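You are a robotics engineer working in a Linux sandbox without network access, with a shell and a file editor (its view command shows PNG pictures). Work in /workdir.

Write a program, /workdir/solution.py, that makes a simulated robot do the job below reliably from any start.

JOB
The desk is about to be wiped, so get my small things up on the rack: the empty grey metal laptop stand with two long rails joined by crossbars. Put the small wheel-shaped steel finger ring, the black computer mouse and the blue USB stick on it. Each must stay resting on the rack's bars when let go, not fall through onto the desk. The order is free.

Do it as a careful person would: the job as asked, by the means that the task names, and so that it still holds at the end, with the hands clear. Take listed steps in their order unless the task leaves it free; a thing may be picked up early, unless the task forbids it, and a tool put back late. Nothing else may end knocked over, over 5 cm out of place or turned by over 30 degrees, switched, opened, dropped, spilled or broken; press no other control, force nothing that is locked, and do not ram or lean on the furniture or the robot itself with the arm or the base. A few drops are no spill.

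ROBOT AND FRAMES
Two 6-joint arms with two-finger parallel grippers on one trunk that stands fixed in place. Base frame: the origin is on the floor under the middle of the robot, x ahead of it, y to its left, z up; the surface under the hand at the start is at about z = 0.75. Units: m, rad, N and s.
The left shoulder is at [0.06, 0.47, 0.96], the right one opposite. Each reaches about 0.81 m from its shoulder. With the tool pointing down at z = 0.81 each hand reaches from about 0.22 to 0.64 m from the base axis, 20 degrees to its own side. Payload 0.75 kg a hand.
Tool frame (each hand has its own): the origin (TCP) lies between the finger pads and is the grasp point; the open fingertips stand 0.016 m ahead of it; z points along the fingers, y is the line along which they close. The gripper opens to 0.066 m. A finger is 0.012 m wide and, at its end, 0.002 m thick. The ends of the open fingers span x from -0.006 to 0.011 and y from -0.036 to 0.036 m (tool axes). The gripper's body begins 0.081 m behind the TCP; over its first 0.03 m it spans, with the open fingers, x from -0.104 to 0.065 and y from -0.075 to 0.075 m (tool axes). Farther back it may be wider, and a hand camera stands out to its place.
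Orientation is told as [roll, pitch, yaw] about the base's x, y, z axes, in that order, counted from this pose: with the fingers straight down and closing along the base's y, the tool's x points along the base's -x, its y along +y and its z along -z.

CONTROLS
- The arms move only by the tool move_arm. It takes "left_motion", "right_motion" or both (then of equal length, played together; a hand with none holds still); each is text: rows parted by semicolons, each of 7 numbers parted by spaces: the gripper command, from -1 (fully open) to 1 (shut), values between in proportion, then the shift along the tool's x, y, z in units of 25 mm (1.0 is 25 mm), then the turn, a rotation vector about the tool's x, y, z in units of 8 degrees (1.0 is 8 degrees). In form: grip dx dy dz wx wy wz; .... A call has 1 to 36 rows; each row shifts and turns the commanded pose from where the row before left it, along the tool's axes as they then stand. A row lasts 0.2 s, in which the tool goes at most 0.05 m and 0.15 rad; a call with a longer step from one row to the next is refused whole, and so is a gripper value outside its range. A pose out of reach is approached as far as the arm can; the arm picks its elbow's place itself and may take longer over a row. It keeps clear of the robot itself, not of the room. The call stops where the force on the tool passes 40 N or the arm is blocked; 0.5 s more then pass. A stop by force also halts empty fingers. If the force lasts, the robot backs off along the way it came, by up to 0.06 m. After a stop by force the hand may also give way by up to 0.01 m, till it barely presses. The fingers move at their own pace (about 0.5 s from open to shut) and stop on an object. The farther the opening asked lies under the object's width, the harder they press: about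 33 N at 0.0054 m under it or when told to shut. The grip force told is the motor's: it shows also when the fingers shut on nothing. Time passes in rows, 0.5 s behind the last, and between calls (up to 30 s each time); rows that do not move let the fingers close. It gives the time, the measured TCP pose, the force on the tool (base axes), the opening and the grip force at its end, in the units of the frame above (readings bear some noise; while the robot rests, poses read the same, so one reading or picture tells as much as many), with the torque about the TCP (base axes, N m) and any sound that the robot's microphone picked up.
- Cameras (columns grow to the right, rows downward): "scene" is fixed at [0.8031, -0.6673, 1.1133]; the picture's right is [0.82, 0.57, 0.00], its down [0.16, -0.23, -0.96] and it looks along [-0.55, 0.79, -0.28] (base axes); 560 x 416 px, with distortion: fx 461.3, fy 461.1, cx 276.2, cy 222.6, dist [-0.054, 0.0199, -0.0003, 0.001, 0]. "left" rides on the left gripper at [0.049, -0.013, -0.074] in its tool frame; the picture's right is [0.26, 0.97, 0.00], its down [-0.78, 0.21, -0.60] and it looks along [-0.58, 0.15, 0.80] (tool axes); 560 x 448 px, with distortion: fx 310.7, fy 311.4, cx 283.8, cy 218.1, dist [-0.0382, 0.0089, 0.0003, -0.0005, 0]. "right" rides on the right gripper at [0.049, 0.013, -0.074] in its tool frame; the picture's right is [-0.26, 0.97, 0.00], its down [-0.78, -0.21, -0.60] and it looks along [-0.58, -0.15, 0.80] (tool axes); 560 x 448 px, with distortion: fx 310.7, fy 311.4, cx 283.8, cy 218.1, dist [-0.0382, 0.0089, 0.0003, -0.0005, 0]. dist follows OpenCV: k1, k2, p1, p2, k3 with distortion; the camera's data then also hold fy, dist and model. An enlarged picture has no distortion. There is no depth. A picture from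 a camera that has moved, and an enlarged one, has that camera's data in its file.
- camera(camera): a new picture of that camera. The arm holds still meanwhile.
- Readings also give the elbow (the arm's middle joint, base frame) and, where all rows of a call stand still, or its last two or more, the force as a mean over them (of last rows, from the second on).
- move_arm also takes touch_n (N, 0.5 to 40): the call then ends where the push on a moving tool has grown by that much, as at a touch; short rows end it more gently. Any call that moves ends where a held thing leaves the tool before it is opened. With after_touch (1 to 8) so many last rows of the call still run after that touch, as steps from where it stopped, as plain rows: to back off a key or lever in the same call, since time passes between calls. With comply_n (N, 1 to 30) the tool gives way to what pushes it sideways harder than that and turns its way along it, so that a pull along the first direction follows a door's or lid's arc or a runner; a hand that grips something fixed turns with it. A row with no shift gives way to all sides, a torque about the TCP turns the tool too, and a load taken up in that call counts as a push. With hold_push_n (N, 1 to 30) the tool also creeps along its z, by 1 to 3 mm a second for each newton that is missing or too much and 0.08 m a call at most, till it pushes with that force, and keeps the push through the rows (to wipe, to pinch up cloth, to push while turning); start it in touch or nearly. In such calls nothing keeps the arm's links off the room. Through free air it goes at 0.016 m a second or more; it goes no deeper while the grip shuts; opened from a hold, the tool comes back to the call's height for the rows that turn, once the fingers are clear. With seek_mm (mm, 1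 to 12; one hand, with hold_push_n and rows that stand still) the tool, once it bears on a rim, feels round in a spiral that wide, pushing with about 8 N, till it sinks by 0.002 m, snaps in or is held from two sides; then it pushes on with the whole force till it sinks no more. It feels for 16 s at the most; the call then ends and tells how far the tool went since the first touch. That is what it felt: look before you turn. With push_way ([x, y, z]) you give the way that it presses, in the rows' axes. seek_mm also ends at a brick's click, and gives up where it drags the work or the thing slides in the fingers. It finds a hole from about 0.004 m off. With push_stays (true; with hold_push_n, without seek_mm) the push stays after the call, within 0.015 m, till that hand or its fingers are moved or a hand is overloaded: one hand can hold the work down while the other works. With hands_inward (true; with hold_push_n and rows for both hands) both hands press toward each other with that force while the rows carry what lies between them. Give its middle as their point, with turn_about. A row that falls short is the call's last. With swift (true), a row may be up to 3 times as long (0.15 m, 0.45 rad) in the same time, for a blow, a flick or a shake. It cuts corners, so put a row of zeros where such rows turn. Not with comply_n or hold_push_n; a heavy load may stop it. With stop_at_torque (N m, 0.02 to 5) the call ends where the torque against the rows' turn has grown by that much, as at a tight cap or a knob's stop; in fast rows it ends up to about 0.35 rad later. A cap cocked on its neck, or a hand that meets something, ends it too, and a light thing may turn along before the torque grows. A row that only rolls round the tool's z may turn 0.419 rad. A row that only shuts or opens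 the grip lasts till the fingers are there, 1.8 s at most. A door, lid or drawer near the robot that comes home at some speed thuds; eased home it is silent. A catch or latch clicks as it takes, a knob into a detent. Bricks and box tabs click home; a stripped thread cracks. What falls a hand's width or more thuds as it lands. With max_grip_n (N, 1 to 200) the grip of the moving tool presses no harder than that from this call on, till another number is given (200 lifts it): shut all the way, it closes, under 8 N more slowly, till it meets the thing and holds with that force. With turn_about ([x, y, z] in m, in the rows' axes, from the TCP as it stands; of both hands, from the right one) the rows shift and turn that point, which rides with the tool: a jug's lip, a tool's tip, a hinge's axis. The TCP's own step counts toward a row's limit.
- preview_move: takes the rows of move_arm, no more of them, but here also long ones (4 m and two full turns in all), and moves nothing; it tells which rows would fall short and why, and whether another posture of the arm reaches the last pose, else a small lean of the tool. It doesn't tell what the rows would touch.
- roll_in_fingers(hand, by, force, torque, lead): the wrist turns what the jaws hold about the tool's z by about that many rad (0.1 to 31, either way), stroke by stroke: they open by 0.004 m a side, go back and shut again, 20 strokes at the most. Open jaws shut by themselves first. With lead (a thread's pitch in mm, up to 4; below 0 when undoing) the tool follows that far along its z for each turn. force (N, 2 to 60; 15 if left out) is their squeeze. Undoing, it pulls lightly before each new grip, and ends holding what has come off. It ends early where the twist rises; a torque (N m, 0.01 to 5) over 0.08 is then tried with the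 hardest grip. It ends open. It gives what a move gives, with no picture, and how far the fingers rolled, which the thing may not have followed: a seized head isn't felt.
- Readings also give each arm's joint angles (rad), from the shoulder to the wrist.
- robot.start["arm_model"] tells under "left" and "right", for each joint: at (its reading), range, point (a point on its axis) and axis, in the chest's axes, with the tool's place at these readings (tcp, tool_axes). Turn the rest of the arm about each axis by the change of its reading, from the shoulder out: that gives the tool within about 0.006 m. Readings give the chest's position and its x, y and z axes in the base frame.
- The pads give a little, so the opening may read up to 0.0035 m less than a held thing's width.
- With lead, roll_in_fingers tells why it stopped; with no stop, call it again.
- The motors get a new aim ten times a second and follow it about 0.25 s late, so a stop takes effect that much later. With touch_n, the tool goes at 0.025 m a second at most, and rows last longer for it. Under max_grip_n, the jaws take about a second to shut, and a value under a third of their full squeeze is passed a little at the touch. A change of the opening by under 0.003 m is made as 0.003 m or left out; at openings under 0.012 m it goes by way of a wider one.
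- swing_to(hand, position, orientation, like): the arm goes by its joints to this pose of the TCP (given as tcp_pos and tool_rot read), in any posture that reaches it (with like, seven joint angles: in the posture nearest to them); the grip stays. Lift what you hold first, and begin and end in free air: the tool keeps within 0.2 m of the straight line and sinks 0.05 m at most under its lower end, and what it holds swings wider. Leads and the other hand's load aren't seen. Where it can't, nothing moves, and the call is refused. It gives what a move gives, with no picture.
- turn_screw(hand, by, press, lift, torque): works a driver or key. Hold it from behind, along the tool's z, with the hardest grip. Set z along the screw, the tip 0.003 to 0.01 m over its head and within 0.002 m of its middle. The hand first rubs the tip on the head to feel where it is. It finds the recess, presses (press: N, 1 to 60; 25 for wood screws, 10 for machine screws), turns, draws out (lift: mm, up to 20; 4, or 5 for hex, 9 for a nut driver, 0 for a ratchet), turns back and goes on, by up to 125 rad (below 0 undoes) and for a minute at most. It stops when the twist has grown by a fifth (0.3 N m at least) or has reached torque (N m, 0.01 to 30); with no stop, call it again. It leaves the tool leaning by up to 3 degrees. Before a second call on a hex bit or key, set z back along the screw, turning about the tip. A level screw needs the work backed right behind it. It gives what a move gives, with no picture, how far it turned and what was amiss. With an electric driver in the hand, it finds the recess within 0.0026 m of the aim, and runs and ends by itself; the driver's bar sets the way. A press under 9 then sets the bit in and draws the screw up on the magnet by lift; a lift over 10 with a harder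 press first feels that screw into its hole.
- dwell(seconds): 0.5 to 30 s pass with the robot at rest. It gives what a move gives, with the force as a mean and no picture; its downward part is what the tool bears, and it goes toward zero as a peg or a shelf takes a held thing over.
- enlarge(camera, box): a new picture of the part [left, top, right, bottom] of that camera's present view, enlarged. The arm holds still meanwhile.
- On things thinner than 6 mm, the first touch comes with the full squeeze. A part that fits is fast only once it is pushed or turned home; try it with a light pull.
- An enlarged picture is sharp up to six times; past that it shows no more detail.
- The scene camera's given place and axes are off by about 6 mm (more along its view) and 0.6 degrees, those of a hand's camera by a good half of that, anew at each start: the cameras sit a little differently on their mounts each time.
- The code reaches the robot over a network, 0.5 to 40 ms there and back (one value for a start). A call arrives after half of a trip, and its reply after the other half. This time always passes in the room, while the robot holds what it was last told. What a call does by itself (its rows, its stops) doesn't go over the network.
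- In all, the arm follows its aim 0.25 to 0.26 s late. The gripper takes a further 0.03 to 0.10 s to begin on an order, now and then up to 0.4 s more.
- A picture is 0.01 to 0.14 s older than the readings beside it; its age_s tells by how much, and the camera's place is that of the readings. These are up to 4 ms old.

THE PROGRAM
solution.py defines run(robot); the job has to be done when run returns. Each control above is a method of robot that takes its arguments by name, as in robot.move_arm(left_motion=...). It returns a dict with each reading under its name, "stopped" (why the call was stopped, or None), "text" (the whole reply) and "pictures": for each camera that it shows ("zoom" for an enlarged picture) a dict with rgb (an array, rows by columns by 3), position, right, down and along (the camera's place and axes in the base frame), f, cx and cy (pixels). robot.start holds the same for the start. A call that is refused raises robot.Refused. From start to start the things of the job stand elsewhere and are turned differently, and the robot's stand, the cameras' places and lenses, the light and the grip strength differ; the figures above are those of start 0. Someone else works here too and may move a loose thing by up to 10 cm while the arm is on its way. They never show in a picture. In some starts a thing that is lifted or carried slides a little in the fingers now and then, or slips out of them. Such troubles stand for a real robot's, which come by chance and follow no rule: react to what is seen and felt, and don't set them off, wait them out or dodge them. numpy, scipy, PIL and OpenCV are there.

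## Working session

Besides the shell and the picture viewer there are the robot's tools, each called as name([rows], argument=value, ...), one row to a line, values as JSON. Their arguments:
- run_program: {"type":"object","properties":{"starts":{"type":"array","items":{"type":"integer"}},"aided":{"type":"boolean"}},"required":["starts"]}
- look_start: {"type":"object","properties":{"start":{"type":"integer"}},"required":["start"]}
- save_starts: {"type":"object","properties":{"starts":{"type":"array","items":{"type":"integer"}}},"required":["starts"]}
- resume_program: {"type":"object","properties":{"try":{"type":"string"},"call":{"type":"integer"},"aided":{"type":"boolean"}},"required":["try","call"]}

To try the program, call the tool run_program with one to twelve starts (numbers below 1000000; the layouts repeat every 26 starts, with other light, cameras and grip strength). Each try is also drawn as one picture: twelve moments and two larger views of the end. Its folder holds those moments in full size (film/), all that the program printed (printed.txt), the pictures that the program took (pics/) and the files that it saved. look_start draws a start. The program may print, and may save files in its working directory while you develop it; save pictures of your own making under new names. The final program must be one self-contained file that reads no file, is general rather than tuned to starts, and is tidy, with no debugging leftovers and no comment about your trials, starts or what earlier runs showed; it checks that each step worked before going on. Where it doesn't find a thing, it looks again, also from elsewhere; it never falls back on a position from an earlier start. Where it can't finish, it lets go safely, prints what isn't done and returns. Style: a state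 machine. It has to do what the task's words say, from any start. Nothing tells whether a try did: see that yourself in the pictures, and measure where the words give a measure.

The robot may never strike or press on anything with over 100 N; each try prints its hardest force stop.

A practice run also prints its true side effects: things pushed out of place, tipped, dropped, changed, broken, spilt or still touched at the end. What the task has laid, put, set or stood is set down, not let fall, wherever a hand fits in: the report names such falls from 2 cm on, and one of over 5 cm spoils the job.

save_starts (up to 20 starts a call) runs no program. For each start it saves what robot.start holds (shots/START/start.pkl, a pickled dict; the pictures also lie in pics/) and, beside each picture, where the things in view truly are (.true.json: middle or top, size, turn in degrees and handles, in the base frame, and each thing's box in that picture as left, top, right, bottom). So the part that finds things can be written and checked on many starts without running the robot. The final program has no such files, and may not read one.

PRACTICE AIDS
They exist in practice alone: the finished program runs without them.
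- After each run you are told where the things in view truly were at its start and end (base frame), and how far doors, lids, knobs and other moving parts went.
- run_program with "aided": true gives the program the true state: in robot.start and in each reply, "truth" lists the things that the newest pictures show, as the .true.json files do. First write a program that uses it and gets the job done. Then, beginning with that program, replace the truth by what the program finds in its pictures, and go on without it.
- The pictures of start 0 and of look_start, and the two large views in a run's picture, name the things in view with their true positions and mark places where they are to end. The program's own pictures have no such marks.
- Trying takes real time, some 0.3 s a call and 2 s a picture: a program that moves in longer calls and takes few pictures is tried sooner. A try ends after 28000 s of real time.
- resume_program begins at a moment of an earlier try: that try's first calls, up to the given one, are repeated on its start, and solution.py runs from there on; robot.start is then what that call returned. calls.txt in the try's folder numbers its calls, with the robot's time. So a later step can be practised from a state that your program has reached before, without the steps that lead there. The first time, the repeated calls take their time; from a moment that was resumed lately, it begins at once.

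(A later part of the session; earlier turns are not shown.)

View /workdir/v/a.png

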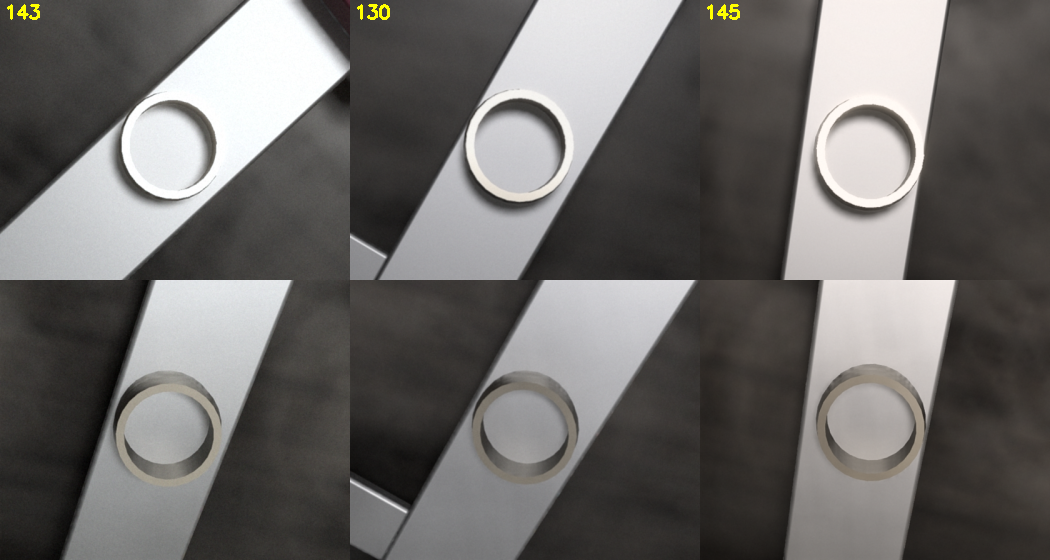

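run_program(starts=[154,155,156,157,158,159,160])

```text
start 154: the program ran to its end; ended at 280 s after 213 calls; force stops 0; side effects: none; picture: runs/027_start154/film.png
truly, at the start (base frame, m): steel finger ring middle [0.356, 0.301, 0.754], turned 30.0 degrees; laptop stand middle [0.364, 0.016, 0.766], turned -94.0 degrees; computer mouse middle [0.613, 0.228, 0.772], turned 87.0 degrees; usb stick middle [0.378, -0.219, 0.754], turned 91.0 degrees; grey felt coaster middle [0.48, -0.17, 0.752], turned -90.0 degrees; forward-arrow key middle [0.56, 0.303, 0.778], slid to -0.0 (shut 0.0, open 0.004); main mouse button middle [0.579, 0.215, 0.775], slid to -0.0 (shut 0.0, open 0.001); mouse wheel middle [0.582, 0.229, 0.775], turned to -0.0 degrees (shut 0.0, open 360.0); second mouse button middle [0.581, 0.244, 0.775], slid to -0.0 (shut 0.0, open 0.001); down-arrow key middle [0.56, 0.325, 0.778], slid to -0.0 (shut 0.0, open 0.004); page-down key middle [0.579, 0.303, 0.78], slid to -0.0 (shut 0.0, open 0.004); earbud case lid middle [0.548, 0.076, 0.774], turned to -0.0 degrees (shut 0.0, open 105.0); back-arrow key middle [0.56, 0.344, 0.778], slid to -0.0 (shut 0.0, open 0.004); up-arrow key middle [0.579, 0.325, 0.78], slid to -0.0 (shut 0.0, open 0.004); second control key middle [0.56, 0.363, 0.778], slid to -0.0 (shut 0.0, open 0.004); page-up key middle [0.598, 0.303, 0.781], slid to -0.0 (shut 0.0, open 0.004)
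truly, at the end (base frame, m): steel finger ring middle [0.308, 0.094, 0.768], turned 33.0 degrees; laptop stand middle [0.364, 0.016, 0.766], turned -94.0 degrees; computer mouse middle [0.404, 0.011, 0.787], turned 88.0 degrees; usb stick middle [0.312, -0.05, 0.77], turned -5.0 degrees; wooden wrist rest middle [0.494, 0.45, 0.762], turned -90.0 degrees; function key middle [0.56, 0.382, 0.778], slid to -0.0 (shut 0.0, open 0.004); second control key middle [0.56, 0.363, 0.778], slid to -0.0 (shut 0.0, open 0.004); second alt key middle [0.56, 0.401, 0.778], slid to -0.0 (shut 0.0, open 0.004); back-arrow key middle [0.56, 0.344, 0.778], slid to -0.0 (shut 0.0, open 0.004); down-arrow key middle [0.56, 0.325, 0.778], slid to -0.0 (shut 0.0, open 0.004); forward-arrow key middle [0.56, 0.303, 0.778], slid to -0.0 (shut 0.0, open 0.004); slash key middle [0.579, 0.378, 0.78], slid to -0.0 (shut 0.0, open 0.004); second shift key middle [0.579, 0.351, 0.78], slid to -0.0 (shut 0.0, open 0.004); up-arrow key middle [0.579, 0.325, 0.78], slid to -0.0 (shut 0.0, open 0.004); page-down key middle [0.579, 0.303, 0.78], slid to -0.0 (shut 0.0, open 0.004); quote key middle [0.598, 0.368, 0.781], slid to -0.0 (shut 0.0, open 0.004)
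truly, parts that move: forward-arrow key slides from 0 (shut) to 4 (open) mm: -0 at the start, -0 to -0 on the way, -0 at the end; main mouse button slides from 0 (shut) to 1 (open) mm: -0 at the start, -0 to -0 on the way, -0 at the end; mouse wheel turns from 0 (shut) to 360 (open) degrees: -0 at the start, -0 to -0 on the way, -0 at the end; second mouse button slides from 0 (shut) to 1 (open) mm: -0 at the start, -0 to -0 on the way, -0 at the end; down-arrow key slides from 0 (shut) to 4 (open) mm: -0 at the start, -0 to -0 on the way, -0 at the end; page-down key slides from 0 (shut) to 4 (open) mm: -0 at the start, -0 to -0 on the way, -0 at the end; earbud case lid turns from 0 (shut) to 105 (open) degrees: -0 at the start, -0 to -0 on the way, -0 at the end; back-arrow key slides from 0 (shut) to 4 (open) mm: -0 at the start, -0 to -0 on the way, -0 at the end
The mouse is on the rack.
The USB stick is on the rack.
The ring is on the rack.

start 155: the program ran to its end; ended at 339 s after 269 calls; force stops 0; side effects: none; picture: runs/027_start155/film.png
truly, at the start (base frame, m): steel finger ring middle [0.345, 0.377, 0.754], turned -115.0 degrees; laptop stand middle [0.359, 0.071, 0.766], turned -100.0 degrees; computer mouse middle [0.631, 0.249, 0.772], turned -73.0 degrees; usb stick middle [0.31, -0.136, 0.754], turned 131.0 degrees; wooden wrist rest middle [0.493, 0.5, 0.762], turned -90.0 degrees; grey felt coaster middle [0.48, -0.12, 0.752], turned -90.0 degrees; second control key middle [0.56, 0.413, 0.778], slid to -0.0 (shut 0.0, open 0.004); back-arrow key middle [0.56, 0.394, 0.778], slid to -0.0 (shut 0.0, open 0.004); function key middle [0.56, 0.432, 0.778], slid to -0.0 (shut 0.0, open 0.004); down-arrow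 key middle [0.56, 0.375, 0.778], slid to -0.0 (shut 0.0, open 0.004); second alt key middle [0.56, 0.452, 0.778], slid to -0.0 (shut 0.0, open 0.004); forward-arrow key middle [0.56, 0.353, 0.778], slid to -0.0 (shut 0.0, open 0.004); second shift key middle [0.579, 0.402, 0.78], slid to -0.0 (shut 0.0, open 0.004); slash key middle [0.579, 0.428, 0.78], slid to -0.0 (shut 0.0, open 0.004); up-arrow key middle [0.579, 0.375, 0.78], slid to -0.0 (shut 0.0, open 0.004); full-stop key middle [0.579, 0.447, 0.78], slid to -0.0 (shut 0.0, open 0.004)
truly, at the end (base frame, m): steel finger ring middle [0.313, 0.151, 0.769], turned -120.0 degrees; laptop stand middle [0.359, 0.071, 0.766], turned -100.0 degrees; computer mouse middle [0.392, 0.063, 0.787], turned -100.0 degrees; usb stick middle [0.302, 0.009, 0.77], turned 171.0 degrees; wooden wrist rest middle [0.493, 0.5, 0.762], turned -90.0 degrees; down-arrow key middle [0.56, 0.375, 0.778], slid to -0.0 (shut 0.0, open 0.004); back-arrow key middle [0.56, 0.394, 0.778], slid to -0.0 (shut 0.0, open 0.004); forward-arrow key middle [0.56, 0.353, 0.778], slid to -0.0 (shut 0.0, open 0.004); second control key middle [0.56, 0.413, 0.778], slid to -0.0 (shut 0.0, open 0.004); function key middle [0.56, 0.432, 0.778], slid to -0.0 (shut 0.0, open 0.004); second alt key middle [0.56, 0.452, 0.778], slid to -0.0 (shut 0.0, open 0.004); up-arrow key middle [0.579, 0.375, 0.78], slid to -0.0 (shut 0.0, open 0.004); page-down key middle [0.579, 0.353, 0.78], slid to -0.0 (shut 0.0, open 0.004); second shift key middle [0.579, 0.402, 0.78], slid to -0.0 (shut 0.0, open 0.004); slash key middle [0.579, 0.428, 0.78], slid to -0.0 (shut 0.0, open 0.004); full-stop key middle [0.579, 0.447, 0.78], slid to -0.0 (shut 0.0, open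 0.004)
truly, parts that move: second control key slides from 0 (shut) to 4 (open) mm: -0 at the start, -0 to -0 on the way, -0 at the end; back-arrow key slides from 0 (shut) to 4 (open) mm: -0 at the start, -0 to -0 on the way, -0 at the end; function key slides from 0 (shut) to 4 (open) mm: -0 at the start, -0 to -0 on the way, -0 at the end; down-arrow key slides from 0 (shut) to 4 (open) mm: -0 at the start, -0 to -0 on the way, -0 at the end; second alt key slides from 0 (shut) to 4 (open) mm: -0 at the start, -0 to -0 on the way, -0 at the end; forward-arrow key slides from 0 (shut) to 4 (open) mm: -0 at the start, -0 to -0 on the way, -0 at the end; second shift key slides from 0 (shut) to 4 (open) mm: -0 at the start, -0 to -0 on the way, -0 at the end; slash key slides from 0 (shut) to 4 (open) mm: -0 at the start, -0 to -0 on the way, -0 at the end
APPROACH: the USB stick is not where it was
The mouse is on the rack.
The USB stick is on the rack.
The ring is on the rack.

start 156: the program ran to its end; ended at 275 s after 214 calls; force stops 0; side effects: none; picture: runs/027_start156/film.png
truly, at the start (base frame, m): steel finger ring middle [0.27, 0.282, 0.754], turned -94.0 degrees; laptop stand middle [0.364, 0.031, 0.766], turned -108.0 degrees; computer mouse middle [0.631, 0.199, 0.772], turned -73.0 degrees; usb stick middle [0.343, -0.22, 0.754], turned -154.0 degrees; grey felt coaster middle [0.48, -0.17, 0.752], turned -90.0 degrees; earbud case lid middle [0.548, 0.076, 0.774], turned to -0.0 degrees (shut 0.0, open 105.0); forward-arrow key middle [0.56, 0.303, 0.778], slid to -0.0 (shut 0.0, open 0.004); down-arrow key middle [0.56, 0.325, 0.778], slid to -0.0 (shut 0.0, open 0.004); earbud case middle [0.548, 0.076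, 0.761], turned -85.0 degrees; back-arrow key middle [0.56, 0.344, 0.778], slid to -0.0 (shut 0.0, open 0.004); page-down key middle [0.579, 0.303, 0.78], slid to -0.0 (shut 0.0, open 0.004); second control key middle [0.56, 0.363, 0.778], slid to -0.0 (shut 0.0, open 0.004); up-arrow key middle [0.579, 0.325, 0.78], slid to -0.0 (shut 0.0, open 0.004); function key middle [0.56, 0.382, 0.778], slid to -0.0 (shut 0.0, open 0.004); second shift key middle [0.579, 0.351, 0.78], slid to -0.0 (shut 0.0, open 0.004); page-up key middle [0.598, 0.303, 0.781], slid to -0.0 (shut 0.0, open 0.004)
truly, at the end (base frame, m): steel finger ring middle [0.345, 0.113, 0.771], turned -52.0 degrees; laptop stand middle [0.364, 0.031, 0.766], turned -108.0 degrees; computer mouse middle [0.398, 0.016, 0.787], turned -109.0 degrees; usb stick middle [0.3, -0.02, 0.769], turned 161.0 degrees; wooden wrist rest middle [0.494, 0.45, 0.762], turned -90.0 degrees; function key middle [0.56, 0.382, 0.778], slid to -0.0 (shut 0.0, open 0.004); second control key middle [0.56, 0.363, 0.778], slid to -0.0 (shut 0.0, open 0.004); second alt key middle [0.56, 0.401, 0.778], slid to -0.0 (shut 0.0, open 0.004); back-arrow key middle [0.56, 0.344, 0.778], slid to -0.0 (shut 0.0, open 0.004); down-arrow key middle [0.56, 0.325, 0.778], slid to -0.0 (shut 0.0, open 0.004); forward-arrow key middle [0.56, 0.303, 0.778], slid to -0.0 (shut 0.0, open 0.004); space bar middle [0.56, 0.47, 0.778], slid to -0.0 (shut 0.0, open 0.004); slash key middle [0.579, 0.378, 0.78], slid to -0.0 (shut 0.0, open 0.004); full-stop key middle [0.579, 0.397, 0.78], slid to -0.0 (shut 0.0, open 0.004); second shift key middle [0.579, 0.351, 0.78], slid to -0.0 (shut 0.0, open 0.004); comma key middle [0.579, 0.416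, 0.78], slid to -0.0 (shut 0.0, open 0.004)
truly, parts that move: earbud case lid turns from 0 (shut) to 105 (open) degrees: -0 at the start, -0 to -0 on the way, -0 at the end; forward-arrow key slides from 0 (shut) to 4 (open) mm: -0 at the start, -0 to -0 on the way, -0 at the end; down-arrow key slides from 0 (shut) to 4 (open) mm: -0 at the start, -0 to -0 on the way, -0 at the end; back-arrow key slides from 0 (shut) to 4 (open) mm: -0 at the start, -0 to -0 on the way, -0 at the end; page-down key slides from 0 (shut) to 4 (open) mm: -0 at the start, -0 to -0 on the way, -0 at the end; second control key slides from 0 (shut) to 4 (open) mm: -0 at the start, -0 to -0 on the way, -0 at the end; up-arrow key slides from 0 (shut) to 4 (open) mm: -0 at the start, -0 to -0 on the way, -0 at the end; function key slides from 0 (shut) to 4 (open) mm: -0 at the start, -0 to -0 on the way, -0 at the end
The mouse is on the rack.
The USB stick is on the rack.
The ring is on the rack.

start 157: the program ran to its end; ended at 288 s after 221 calls; force stops 0; side effects: none; picture: runs/027_start157/film.png
truly, at the start (base frame, m): steel finger ring middle [0.372, 0.213, 0.754], turned -172.0 degrees; laptop stand middle [0.41, 0.052, 0.766], turned -104.0 degrees; computer mouse middle [0.681, 0.249, 0.772], turned -73.0 degrees; usb stick middle [0.386, -0.114, 0.754], turned 114.0 degrees; grey felt coaster middle [0.53, -0.12, 0.752], turned -90.0 degrees; forward-arrow key middle [0.61, 0.353, 0.778], slid to -0.0 (shut 0.0, open 0.004); down-arrow key middle [0.61, 0.375, 0.778], slid to -0.0 (shut 0.0, open 0.004); back-arrow key middle [0.61, 0.394, 0.778], slid to -0.0 (shut 0.0, open 0.004); second control key middle [0.61, 0.413, 0.778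], slid to -0.0 (shut 0.0, open 0.004); function key middle [0.61, 0.432, 0.778], slid to -0.0 (shut 0.0, open 0.004); page-down key middle [0.629, 0.353, 0.78], slid to -0.0 (shut 0.0, open 0.004); up-arrow key middle [0.629, 0.375, 0.78], slid to -0.0 (shut 0.0, open 0.004); second shift key middle [0.629, 0.402, 0.78], slid to -0.0 (shut 0.0, open 0.004); second alt key middle [0.61, 0.452, 0.778], slid to -0.0 (shut 0.0, open 0.004); slash key middle [0.629, 0.428, 0.78], slid to -0.0 (shut 0.0, open 0.004); wooden wrist rest middle [0.543, 0.5, 0.762], turned -90.0 degrees
truly, at the end (base frame, m): steel finger ring middle [0.367, 0.134, 0.771], turned 170.0 degrees; laptop stand middle [0.409, 0.051, 0.766], turned -103.0 degrees; computer mouse middle [0.441, 0.043, 0.786], turned -104.0 degrees; usb stick middle [0.35, -0.006, 0.769], turned 167.0 degrees; wooden wrist rest middle [0.543, 0.5, 0.762], turned -90.0 degrees; down-arrow key middle [0.61, 0.375, 0.778], slid to -0.0 (shut 0.0, open 0.004); back-arrow key middle [0.61, 0.394, 0.778], slid to -0.0 (shut 0.0, open 0.004); forward-arrow key middle [0.61, 0.353, 0.778], slid to -0.0 (shut 0.0, open 0.004); second control key middle [0.61, 0.413, 0.778], slid to -0.0 (shut 0.0, open 0.004); function key middle [0.61, 0.432, 0.778], slid to -0.0 (shut 0.0, open 0.004); second alt key middle [0.61, 0.452, 0.778], slid to -0.0 (shut 0.0, open 0.004); up-arrow key middle [0.629, 0.375, 0.78], slid to -0.0 (shut 0.0, open 0.004); second shift key middle [0.629, 0.402, 0.78], slid to -0.0 (shut 0.0, open 0.004); page-down key middle [0.629, 0.353, 0.78], slid to -0.0 (shut 0.0, open 0.004); slash key middle [0.629, 0.428, 0.78], slid to -0.0 (shut 0.0, open 0.004); mouse back button middle [0.456, 0.064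, 0.79], slid to -0.0 (shut 0.0, open 0.001)
truly, parts that move: forward-arrow key slides from 0 (shut) to 4 (open) mm: -0 at the start, -0 to -0 on the way, -0 at the end; down-arrow key slides from 0 (shut) to 4 (open) mm: -0 at the start, -0 to -0 on the way, -0 at the end; back-arrow key slides from 0 (shut) to 4 (open) mm: -0 at the start, -0 to -0 on the way, -0 at the end; second control key slides from 0 (shut) to 4 (open) mm: -0 at the start, -0 to -0 on the way, -0 at the end; function key slides from 0 (shut) to 4 (open) mm: -0 at the start, -0 to -0 on the way, -0 at the end; page-down key slides from 0 (shut) to 4 (open) mm: -0 at the start, -0 to -0 on the way, -0 at the end; up-arrow key slides from 0 (shut) to 4 (open) mm: -0 at the start, -0 to -0 on the way, -0 at the end; second shift key slides from 0 (shut) to 4 (open) mm: -0 at the start, -0 to -0 on the way, -0 at the end
The mouse is on the rack.
The USB stick is on the rack.
The ring is on the rack.

start 158: the program ran to its end; ended at 271 s after 213 calls; force stops 0; side effects: none; picture: runs/027_start158/film.png
truly, at the start (base frame, m): steel finger ring middle [0.406, 0.233, 0.754], turned 134.0 degrees; laptop stand middle [0.423, 0.094, 0.766], turned -84.0 degrees; computer mouse middle [0.68, 0.282, 0.772], turned 92.0 degrees; usb stick middle [0.386, -0.233, 0.754], turned 87.0 degrees; grey felt coaster middle [0.53, -0.12, 0.752], turned -90.0 degrees; forward-arrow key middle [0.61, 0.353, 0.778], slid to -0.0 (shut 0.0, open 0.004); earbud case lid middle [0.598, 0.126, 0.774], turned to -0.0 degrees (shut 0.0, open 105.0); down-arrow key middle [0.61, 0.375, 0.778], slid to -0.0 (shut 0.0, open 0.004); earbud case middle [0.598, 0.126, 0.761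], turned -85.0 degrees; page-down key middle [0.629, 0.353, 0.78], slid to -0.0 (shut 0.0, open 0.004); back-arrow key middle [0.61, 0.394, 0.778], slid to -0.0 (shut 0.0, open 0.004); main mouse button middle [0.648, 0.267, 0.775], slid to -0.0 (shut 0.0, open 0.001); up-arrow key middle [0.629, 0.375, 0.78], slid to -0.0 (shut 0.0, open 0.004); second mouse button middle [0.648, 0.295, 0.775], slid to -0.0 (shut 0.0, open 0.001); mouse wheel middle [0.65, 0.281, 0.775], turned to -0.0 degrees (shut 0.0, open 360.0); second control key middle [0.61, 0.413, 0.778], slid to -0.0 (shut 0.0, open 0.004)
truly, at the end (base frame, m): steel finger ring middle [0.353, 0.159, 0.768], turned 142.0 degrees; laptop stand middle [0.423, 0.094, 0.766], turned -84.0 degrees; computer mouse middle [0.461, 0.099, 0.787], turned 97.0 degrees; usb stick middle [0.384, 0.015, 0.77], turned 7.0 degrees; wooden wrist rest middle [0.543, 0.5, 0.762], turned -90.0 degrees; second mouse button middle [0.426, 0.109, 0.788], slid to -0.0 (shut 0.0, open 0.001); mouse wheel middle [0.43, 0.095, 0.789], turned to 0.0 degrees (shut 0.0, open 360.0); down-arrow key middle [0.61, 0.375, 0.778], slid to -0.0 (shut 0.0, open 0.004); back-arrow key middle [0.61, 0.394, 0.778], slid to -0.0 (shut 0.0, open 0.004); forward-arrow key middle [0.61, 0.353, 0.778], slid to -0.0 (shut 0.0, open 0.004); second control key middle [0.61, 0.413, 0.778], slid to -0.0 (shut 0.0, open 0.004); function key middle [0.61, 0.432, 0.778], slid to -0.0 (shut 0.0, open 0.004); second alt key middle [0.61, 0.452, 0.778], slid to -0.0 (shut 0.0, open 0.004); main mouse button middle [0.43, 0.081, 0.788], slid to -0.0 (shut 0.0, open 0.001); up-arrow key middle [0.629, 0.375, 0.78], slid to -0.0 (shut 0.0, open 0.004); second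 shift key middle [0.629, 0.402, 0.78], slid to -0.0 (shut 0.0, open 0.004)
truly, parts that move: forward-arrow key slides from 0 (shut) to 4 (open) mm: -0 at the start, -0 to -0 on the way, -0 at the end; earbud case lid turns from 0 (shut) to 105 (open) degrees: -0 at the start, -0 to -0 on the way, -0 at the end; down-arrow key slides from 0 (shut) to 4 (open) mm: -0 at the start, -0 to -0 on the way, -0 at the end; page-down key slides from 0 (shut) to 4 (open) mm: -0 at the start, -0 to -0 on the way, -0 at the end; back-arrow key slides from 0 (shut) to 4 (open) mm: -0 at the start, -0 to -0 on the way, -0 at the end; main mouse button slides from 0 (shut) to 1 (open) mm: -0 at the start, -0 to -0 on the way, -0 at the end; up-arrow key slides from 0 (shut) to 4 (open) mm: -0 at the start, -0 to -0 on the way, -0 at the end; second mouse button slides from 0 (shut) to 1 (open) mm: -0 at the start, -0 to -0 on the way, -0 at the end
The mouse is on the rack.
The USB stick is on the rack.
The ring is on the rack.

start 159: the program ran to its end; ended at 290 s after 221 calls; force stops 0; side effects: none; picture: runs/027_start159/film.png
truly, at the start (base frame, m): steel finger ring middle [0.36, 0.343, 0.754], turned -74.0 degrees; laptop stand middle [0.381, 0.03, 0.766], turned -90.0 degrees; computer mouse middle [0.631, 0.199, 0.772], turned -73.0 degrees; usb stick middle [0.334, -0.3, 0.754], turned -152.0 degrees; down-arrow key middle [0.56, 0.325, 0.778], slid to -0.0 (shut 0.0, open 0.004); back-arrow key middle [0.56, 0.344, 0.778], slid to -0.0 (shut 0.0, open 0.004); forward-arrow key middle [0.56, 0.303, 0.778], slid to -0.0 (shut 0.0, open 0.004); second control key middle [0.56, 0.363, 0.778], slid to -0.0 (shut 0.0, open 0.004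); function key middle [0.56, 0.382, 0.778], slid to -0.0 (shut 0.0, open 0.004); up-arrow key middle [0.579, 0.325, 0.78], slid to -0.0 (shut 0.0, open 0.004); second shift key middle [0.579, 0.351, 0.78], slid to -0.0 (shut 0.0, open 0.004); page-down key middle [0.579, 0.303, 0.78], slid to -0.0 (shut 0.0, open 0.004); second alt key middle [0.56, 0.401, 0.778], slid to -0.0 (shut 0.0, open 0.004); slash key middle [0.579, 0.378, 0.78], slid to -0.0 (shut 0.0, open 0.004); enter key middle [0.598, 0.337, 0.781], slid to -0.0 (shut 0.0, open 0.004); page-up key middle [0.598, 0.303, 0.781], slid to -0.0 (shut 0.0, open 0.004)
truly, at the end (base frame, m): steel finger ring middle [0.323, 0.099, 0.768], turned -72.0 degrees; laptop stand middle [0.381, 0.03, 0.766], turned -90.0 degrees; computer mouse middle [0.415, 0.029, 0.787], turned -91.0 degrees; usb stick middle [0.336, -0.042, 0.77], turned -180.0 degrees; wooden wrist rest middle [0.494, 0.45, 0.762], turned -90.0 degrees; function key middle [0.56, 0.382, 0.778], slid to -0.0 (shut 0.0, open 0.004); second alt key middle [0.56, 0.401, 0.778], slid to -0.0 (shut 0.0, open 0.004); second control key middle [0.56, 0.363, 0.778], slid to -0.0 (shut 0.0, open 0.004); back-arrow key middle [0.56, 0.344, 0.778], slid to -0.0 (shut 0.0, open 0.004); down-arrow key middle [0.56, 0.325, 0.778], slid to -0.0 (shut 0.0, open 0.004); forward-arrow key middle [0.56, 0.303, 0.778], slid to -0.0 (shut 0.0, open 0.004); space bar middle [0.56, 0.47, 0.778], slid to -0.0 (shut 0.0, open 0.004); slash key middle [0.579, 0.378, 0.78], slid to -0.0 (shut 0.0, open 0.004); full-stop key middle [0.579, 0.397, 0.78], slid to -0.0 (shut 0.0, open 0.004); second shift key middle [0.579, 0.351, 0.78], slid to -0.0 (shut 0.0, open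 0.004); comma key middle [0.579, 0.416, 0.78], slid to -0.0 (shut 0.0, open 0.004)
truly, parts that move: down-arrow key slides from 0 (shut) to 4 (open) mm: -0 at the start, -0 to -0 on the way, -0 at the end; back-arrow key slides from 0 (shut) to 4 (open) mm: -0 at the start, -0 to -0 on the way, -0 at the end; forward-arrow key slides from 0 (shut) to 4 (open) mm: -0 at the start, -0 to -0 on the way, -0 at the end; second control key slides from 0 (shut) to 4 (open) mm: -0 at the start, -0 to -0 on the way, -0 at the end; function key slides from 0 (shut) to 4 (open) mm: -0 at the start, -0 to -0 on the way, -0 at the end; up-arrow key slides from 0 (shut) to 4 (open) mm: -0 at the start, -0 to -0 on the way, -0 at the end; second shift key slides from 0 (shut) to 4 (open) mm: -0 at the start, -0 to -0 on the way, -0 at the end; page-down key slides from 0 (shut) to 4 (open) mm: -0 at the start, -0 to -0 on the way, -0 at the end
The mouse is on the rack.
The USB stick is on the rack.
The ring is on the rack.

start 160: the program ran to its end; ended at 285 s after 215 calls; force stops 0; side effects: none; picture: runs/027_start160/film.png
truly, at the start (base frame, m): steel finger ring middle [0.281, 0.107, 0.754], turned -2.0 degrees; laptop stand middle [0.381, -0.02, 0.766], turned -90.0 degrees; computer mouse middle [0.631, 0.149, 0.772], turned -73.0 degrees; usb stick middle [0.306, -0.285, 0.754], turned -9.0 degrees; grey felt coaster middle [0.48, -0.22, 0.752], turned -90.0 degrees; forward-arrow key middle [0.56, 0.253, 0.778], slid to -0.0 (shut 0.0, open 0.004); earbud case lid middle [0.548, 0.026, 0.774], turned to -0.0 degrees (shut 0.0, open 105.0); down-arrow key middle [0.56, 0.275, 0.778], slid to -0.0 (shut 0.0, open 0.004);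 earbud case middle [0.548, 0.026, 0.761], turned -85.0 degrees; page-down key middle [0.579, 0.253, 0.78], slid to -0.0 (shut 0.0, open 0.004); back-arrow key middle [0.56, 0.294, 0.778], slid to -0.0 (shut 0.0, open 0.004); up-arrow key middle [0.579, 0.275, 0.78], slid to -0.0 (shut 0.0, open 0.004); second control key middle [0.56, 0.313, 0.778], slid to -0.0 (shut 0.0, open 0.004); page-up key middle [0.598, 0.253, 0.781], slid to -0.0 (shut 0.0, open 0.004); second shift key middle [0.579, 0.301, 0.78], slid to -0.0 (shut 0.0, open 0.004); function key middle [0.56, 0.332, 0.778], slid to -0.0 (shut 0.0, open 0.004)
truly, at the end (base frame, m): steel finger ring middle [0.321, 0.049, 0.768], turned -62.0 degrees; laptop stand middle [0.381, -0.02, 0.766], turned -90.0 degrees; computer mouse middle [0.415, -0.022, 0.787], turned -91.0 degrees; usb stick middle [0.334, -0.091, 0.77], turned -1.0 degrees; wooden wrist rest middle [0.494, 0.4, 0.762], turned -90.0 degrees; second alt key middle [0.56, 0.351, 0.778], slid to -0.0 (shut 0.0, open 0.004); grey felt coaster middle [0.48, -0.22, 0.752], turned -90.0 degrees; space bar middle [0.56, 0.42, 0.778], slid to -0.0 (shut 0.0, open 0.004); function key middle [0.56, 0.332, 0.778], slid to -0.0 (shut 0.0, open 0.004); second control key middle [0.56, 0.313, 0.778], slid to -0.0 (shut 0.0, open 0.004); back-arrow key middle [0.56, 0.294, 0.778], slid to -0.0 (shut 0.0, open 0.004); m key middle [0.579, 0.385, 0.78], slid to -0.0 (shut 0.0, open 0.004); comma key middle [0.579, 0.366, 0.78], slid to -0.0 (shut 0.0, open 0.004); n key middle [0.579, 0.404, 0.78], slid to -0.0 (shut 0.0, open 0.004); full-stop key middle [0.579, 0.347, 0.78], slid to -0.0 (shut 0.0, open 0.004); down-arrow key middle [0.56, 0.275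, 0.778], slid to -0.0 (shut 0.0, open 0.004)
truly, parts that move: forward-arrow key slides from 0 (shut) to 4 (open) mm: -0 at the start, -0 to -0 on the way, -0 at the end; earbud case lid turns from 0 (shut) to 105 (open) degrees: -0 at the start, -0 to -0 on the way, -0 at the end; down-arrow key slides from 0 (shut) to 4 (open) mm: -0 at the start, -0 to -0 on the way, -0 at the end; page-down key slides from 0 (shut) to 4 (open) mm: -0 at the start, -0 to -0 on the way, -0 at the end; back-arrow key slides from 0 (shut) to 4 (open) mm: -0 at the start, -0 to -0 on the way, -0 at the end; up-arrow key slides from 0 (shut) to 4 (open) mm: -0 at the start, -0 to -0 on the way, -0 at the end; second control key slides from 0 (shut) to 4 (open) mm: -0 at the start, -0 to -0 on the way, -0 at the end; page-up key slides from 0 (shut) to 4 (open) mm: -0 at the start, -0 to -0 on the way, -0 at the end
The mouse is on the rack.
The USB stick is on the rack.
The ring is on the rack.
```

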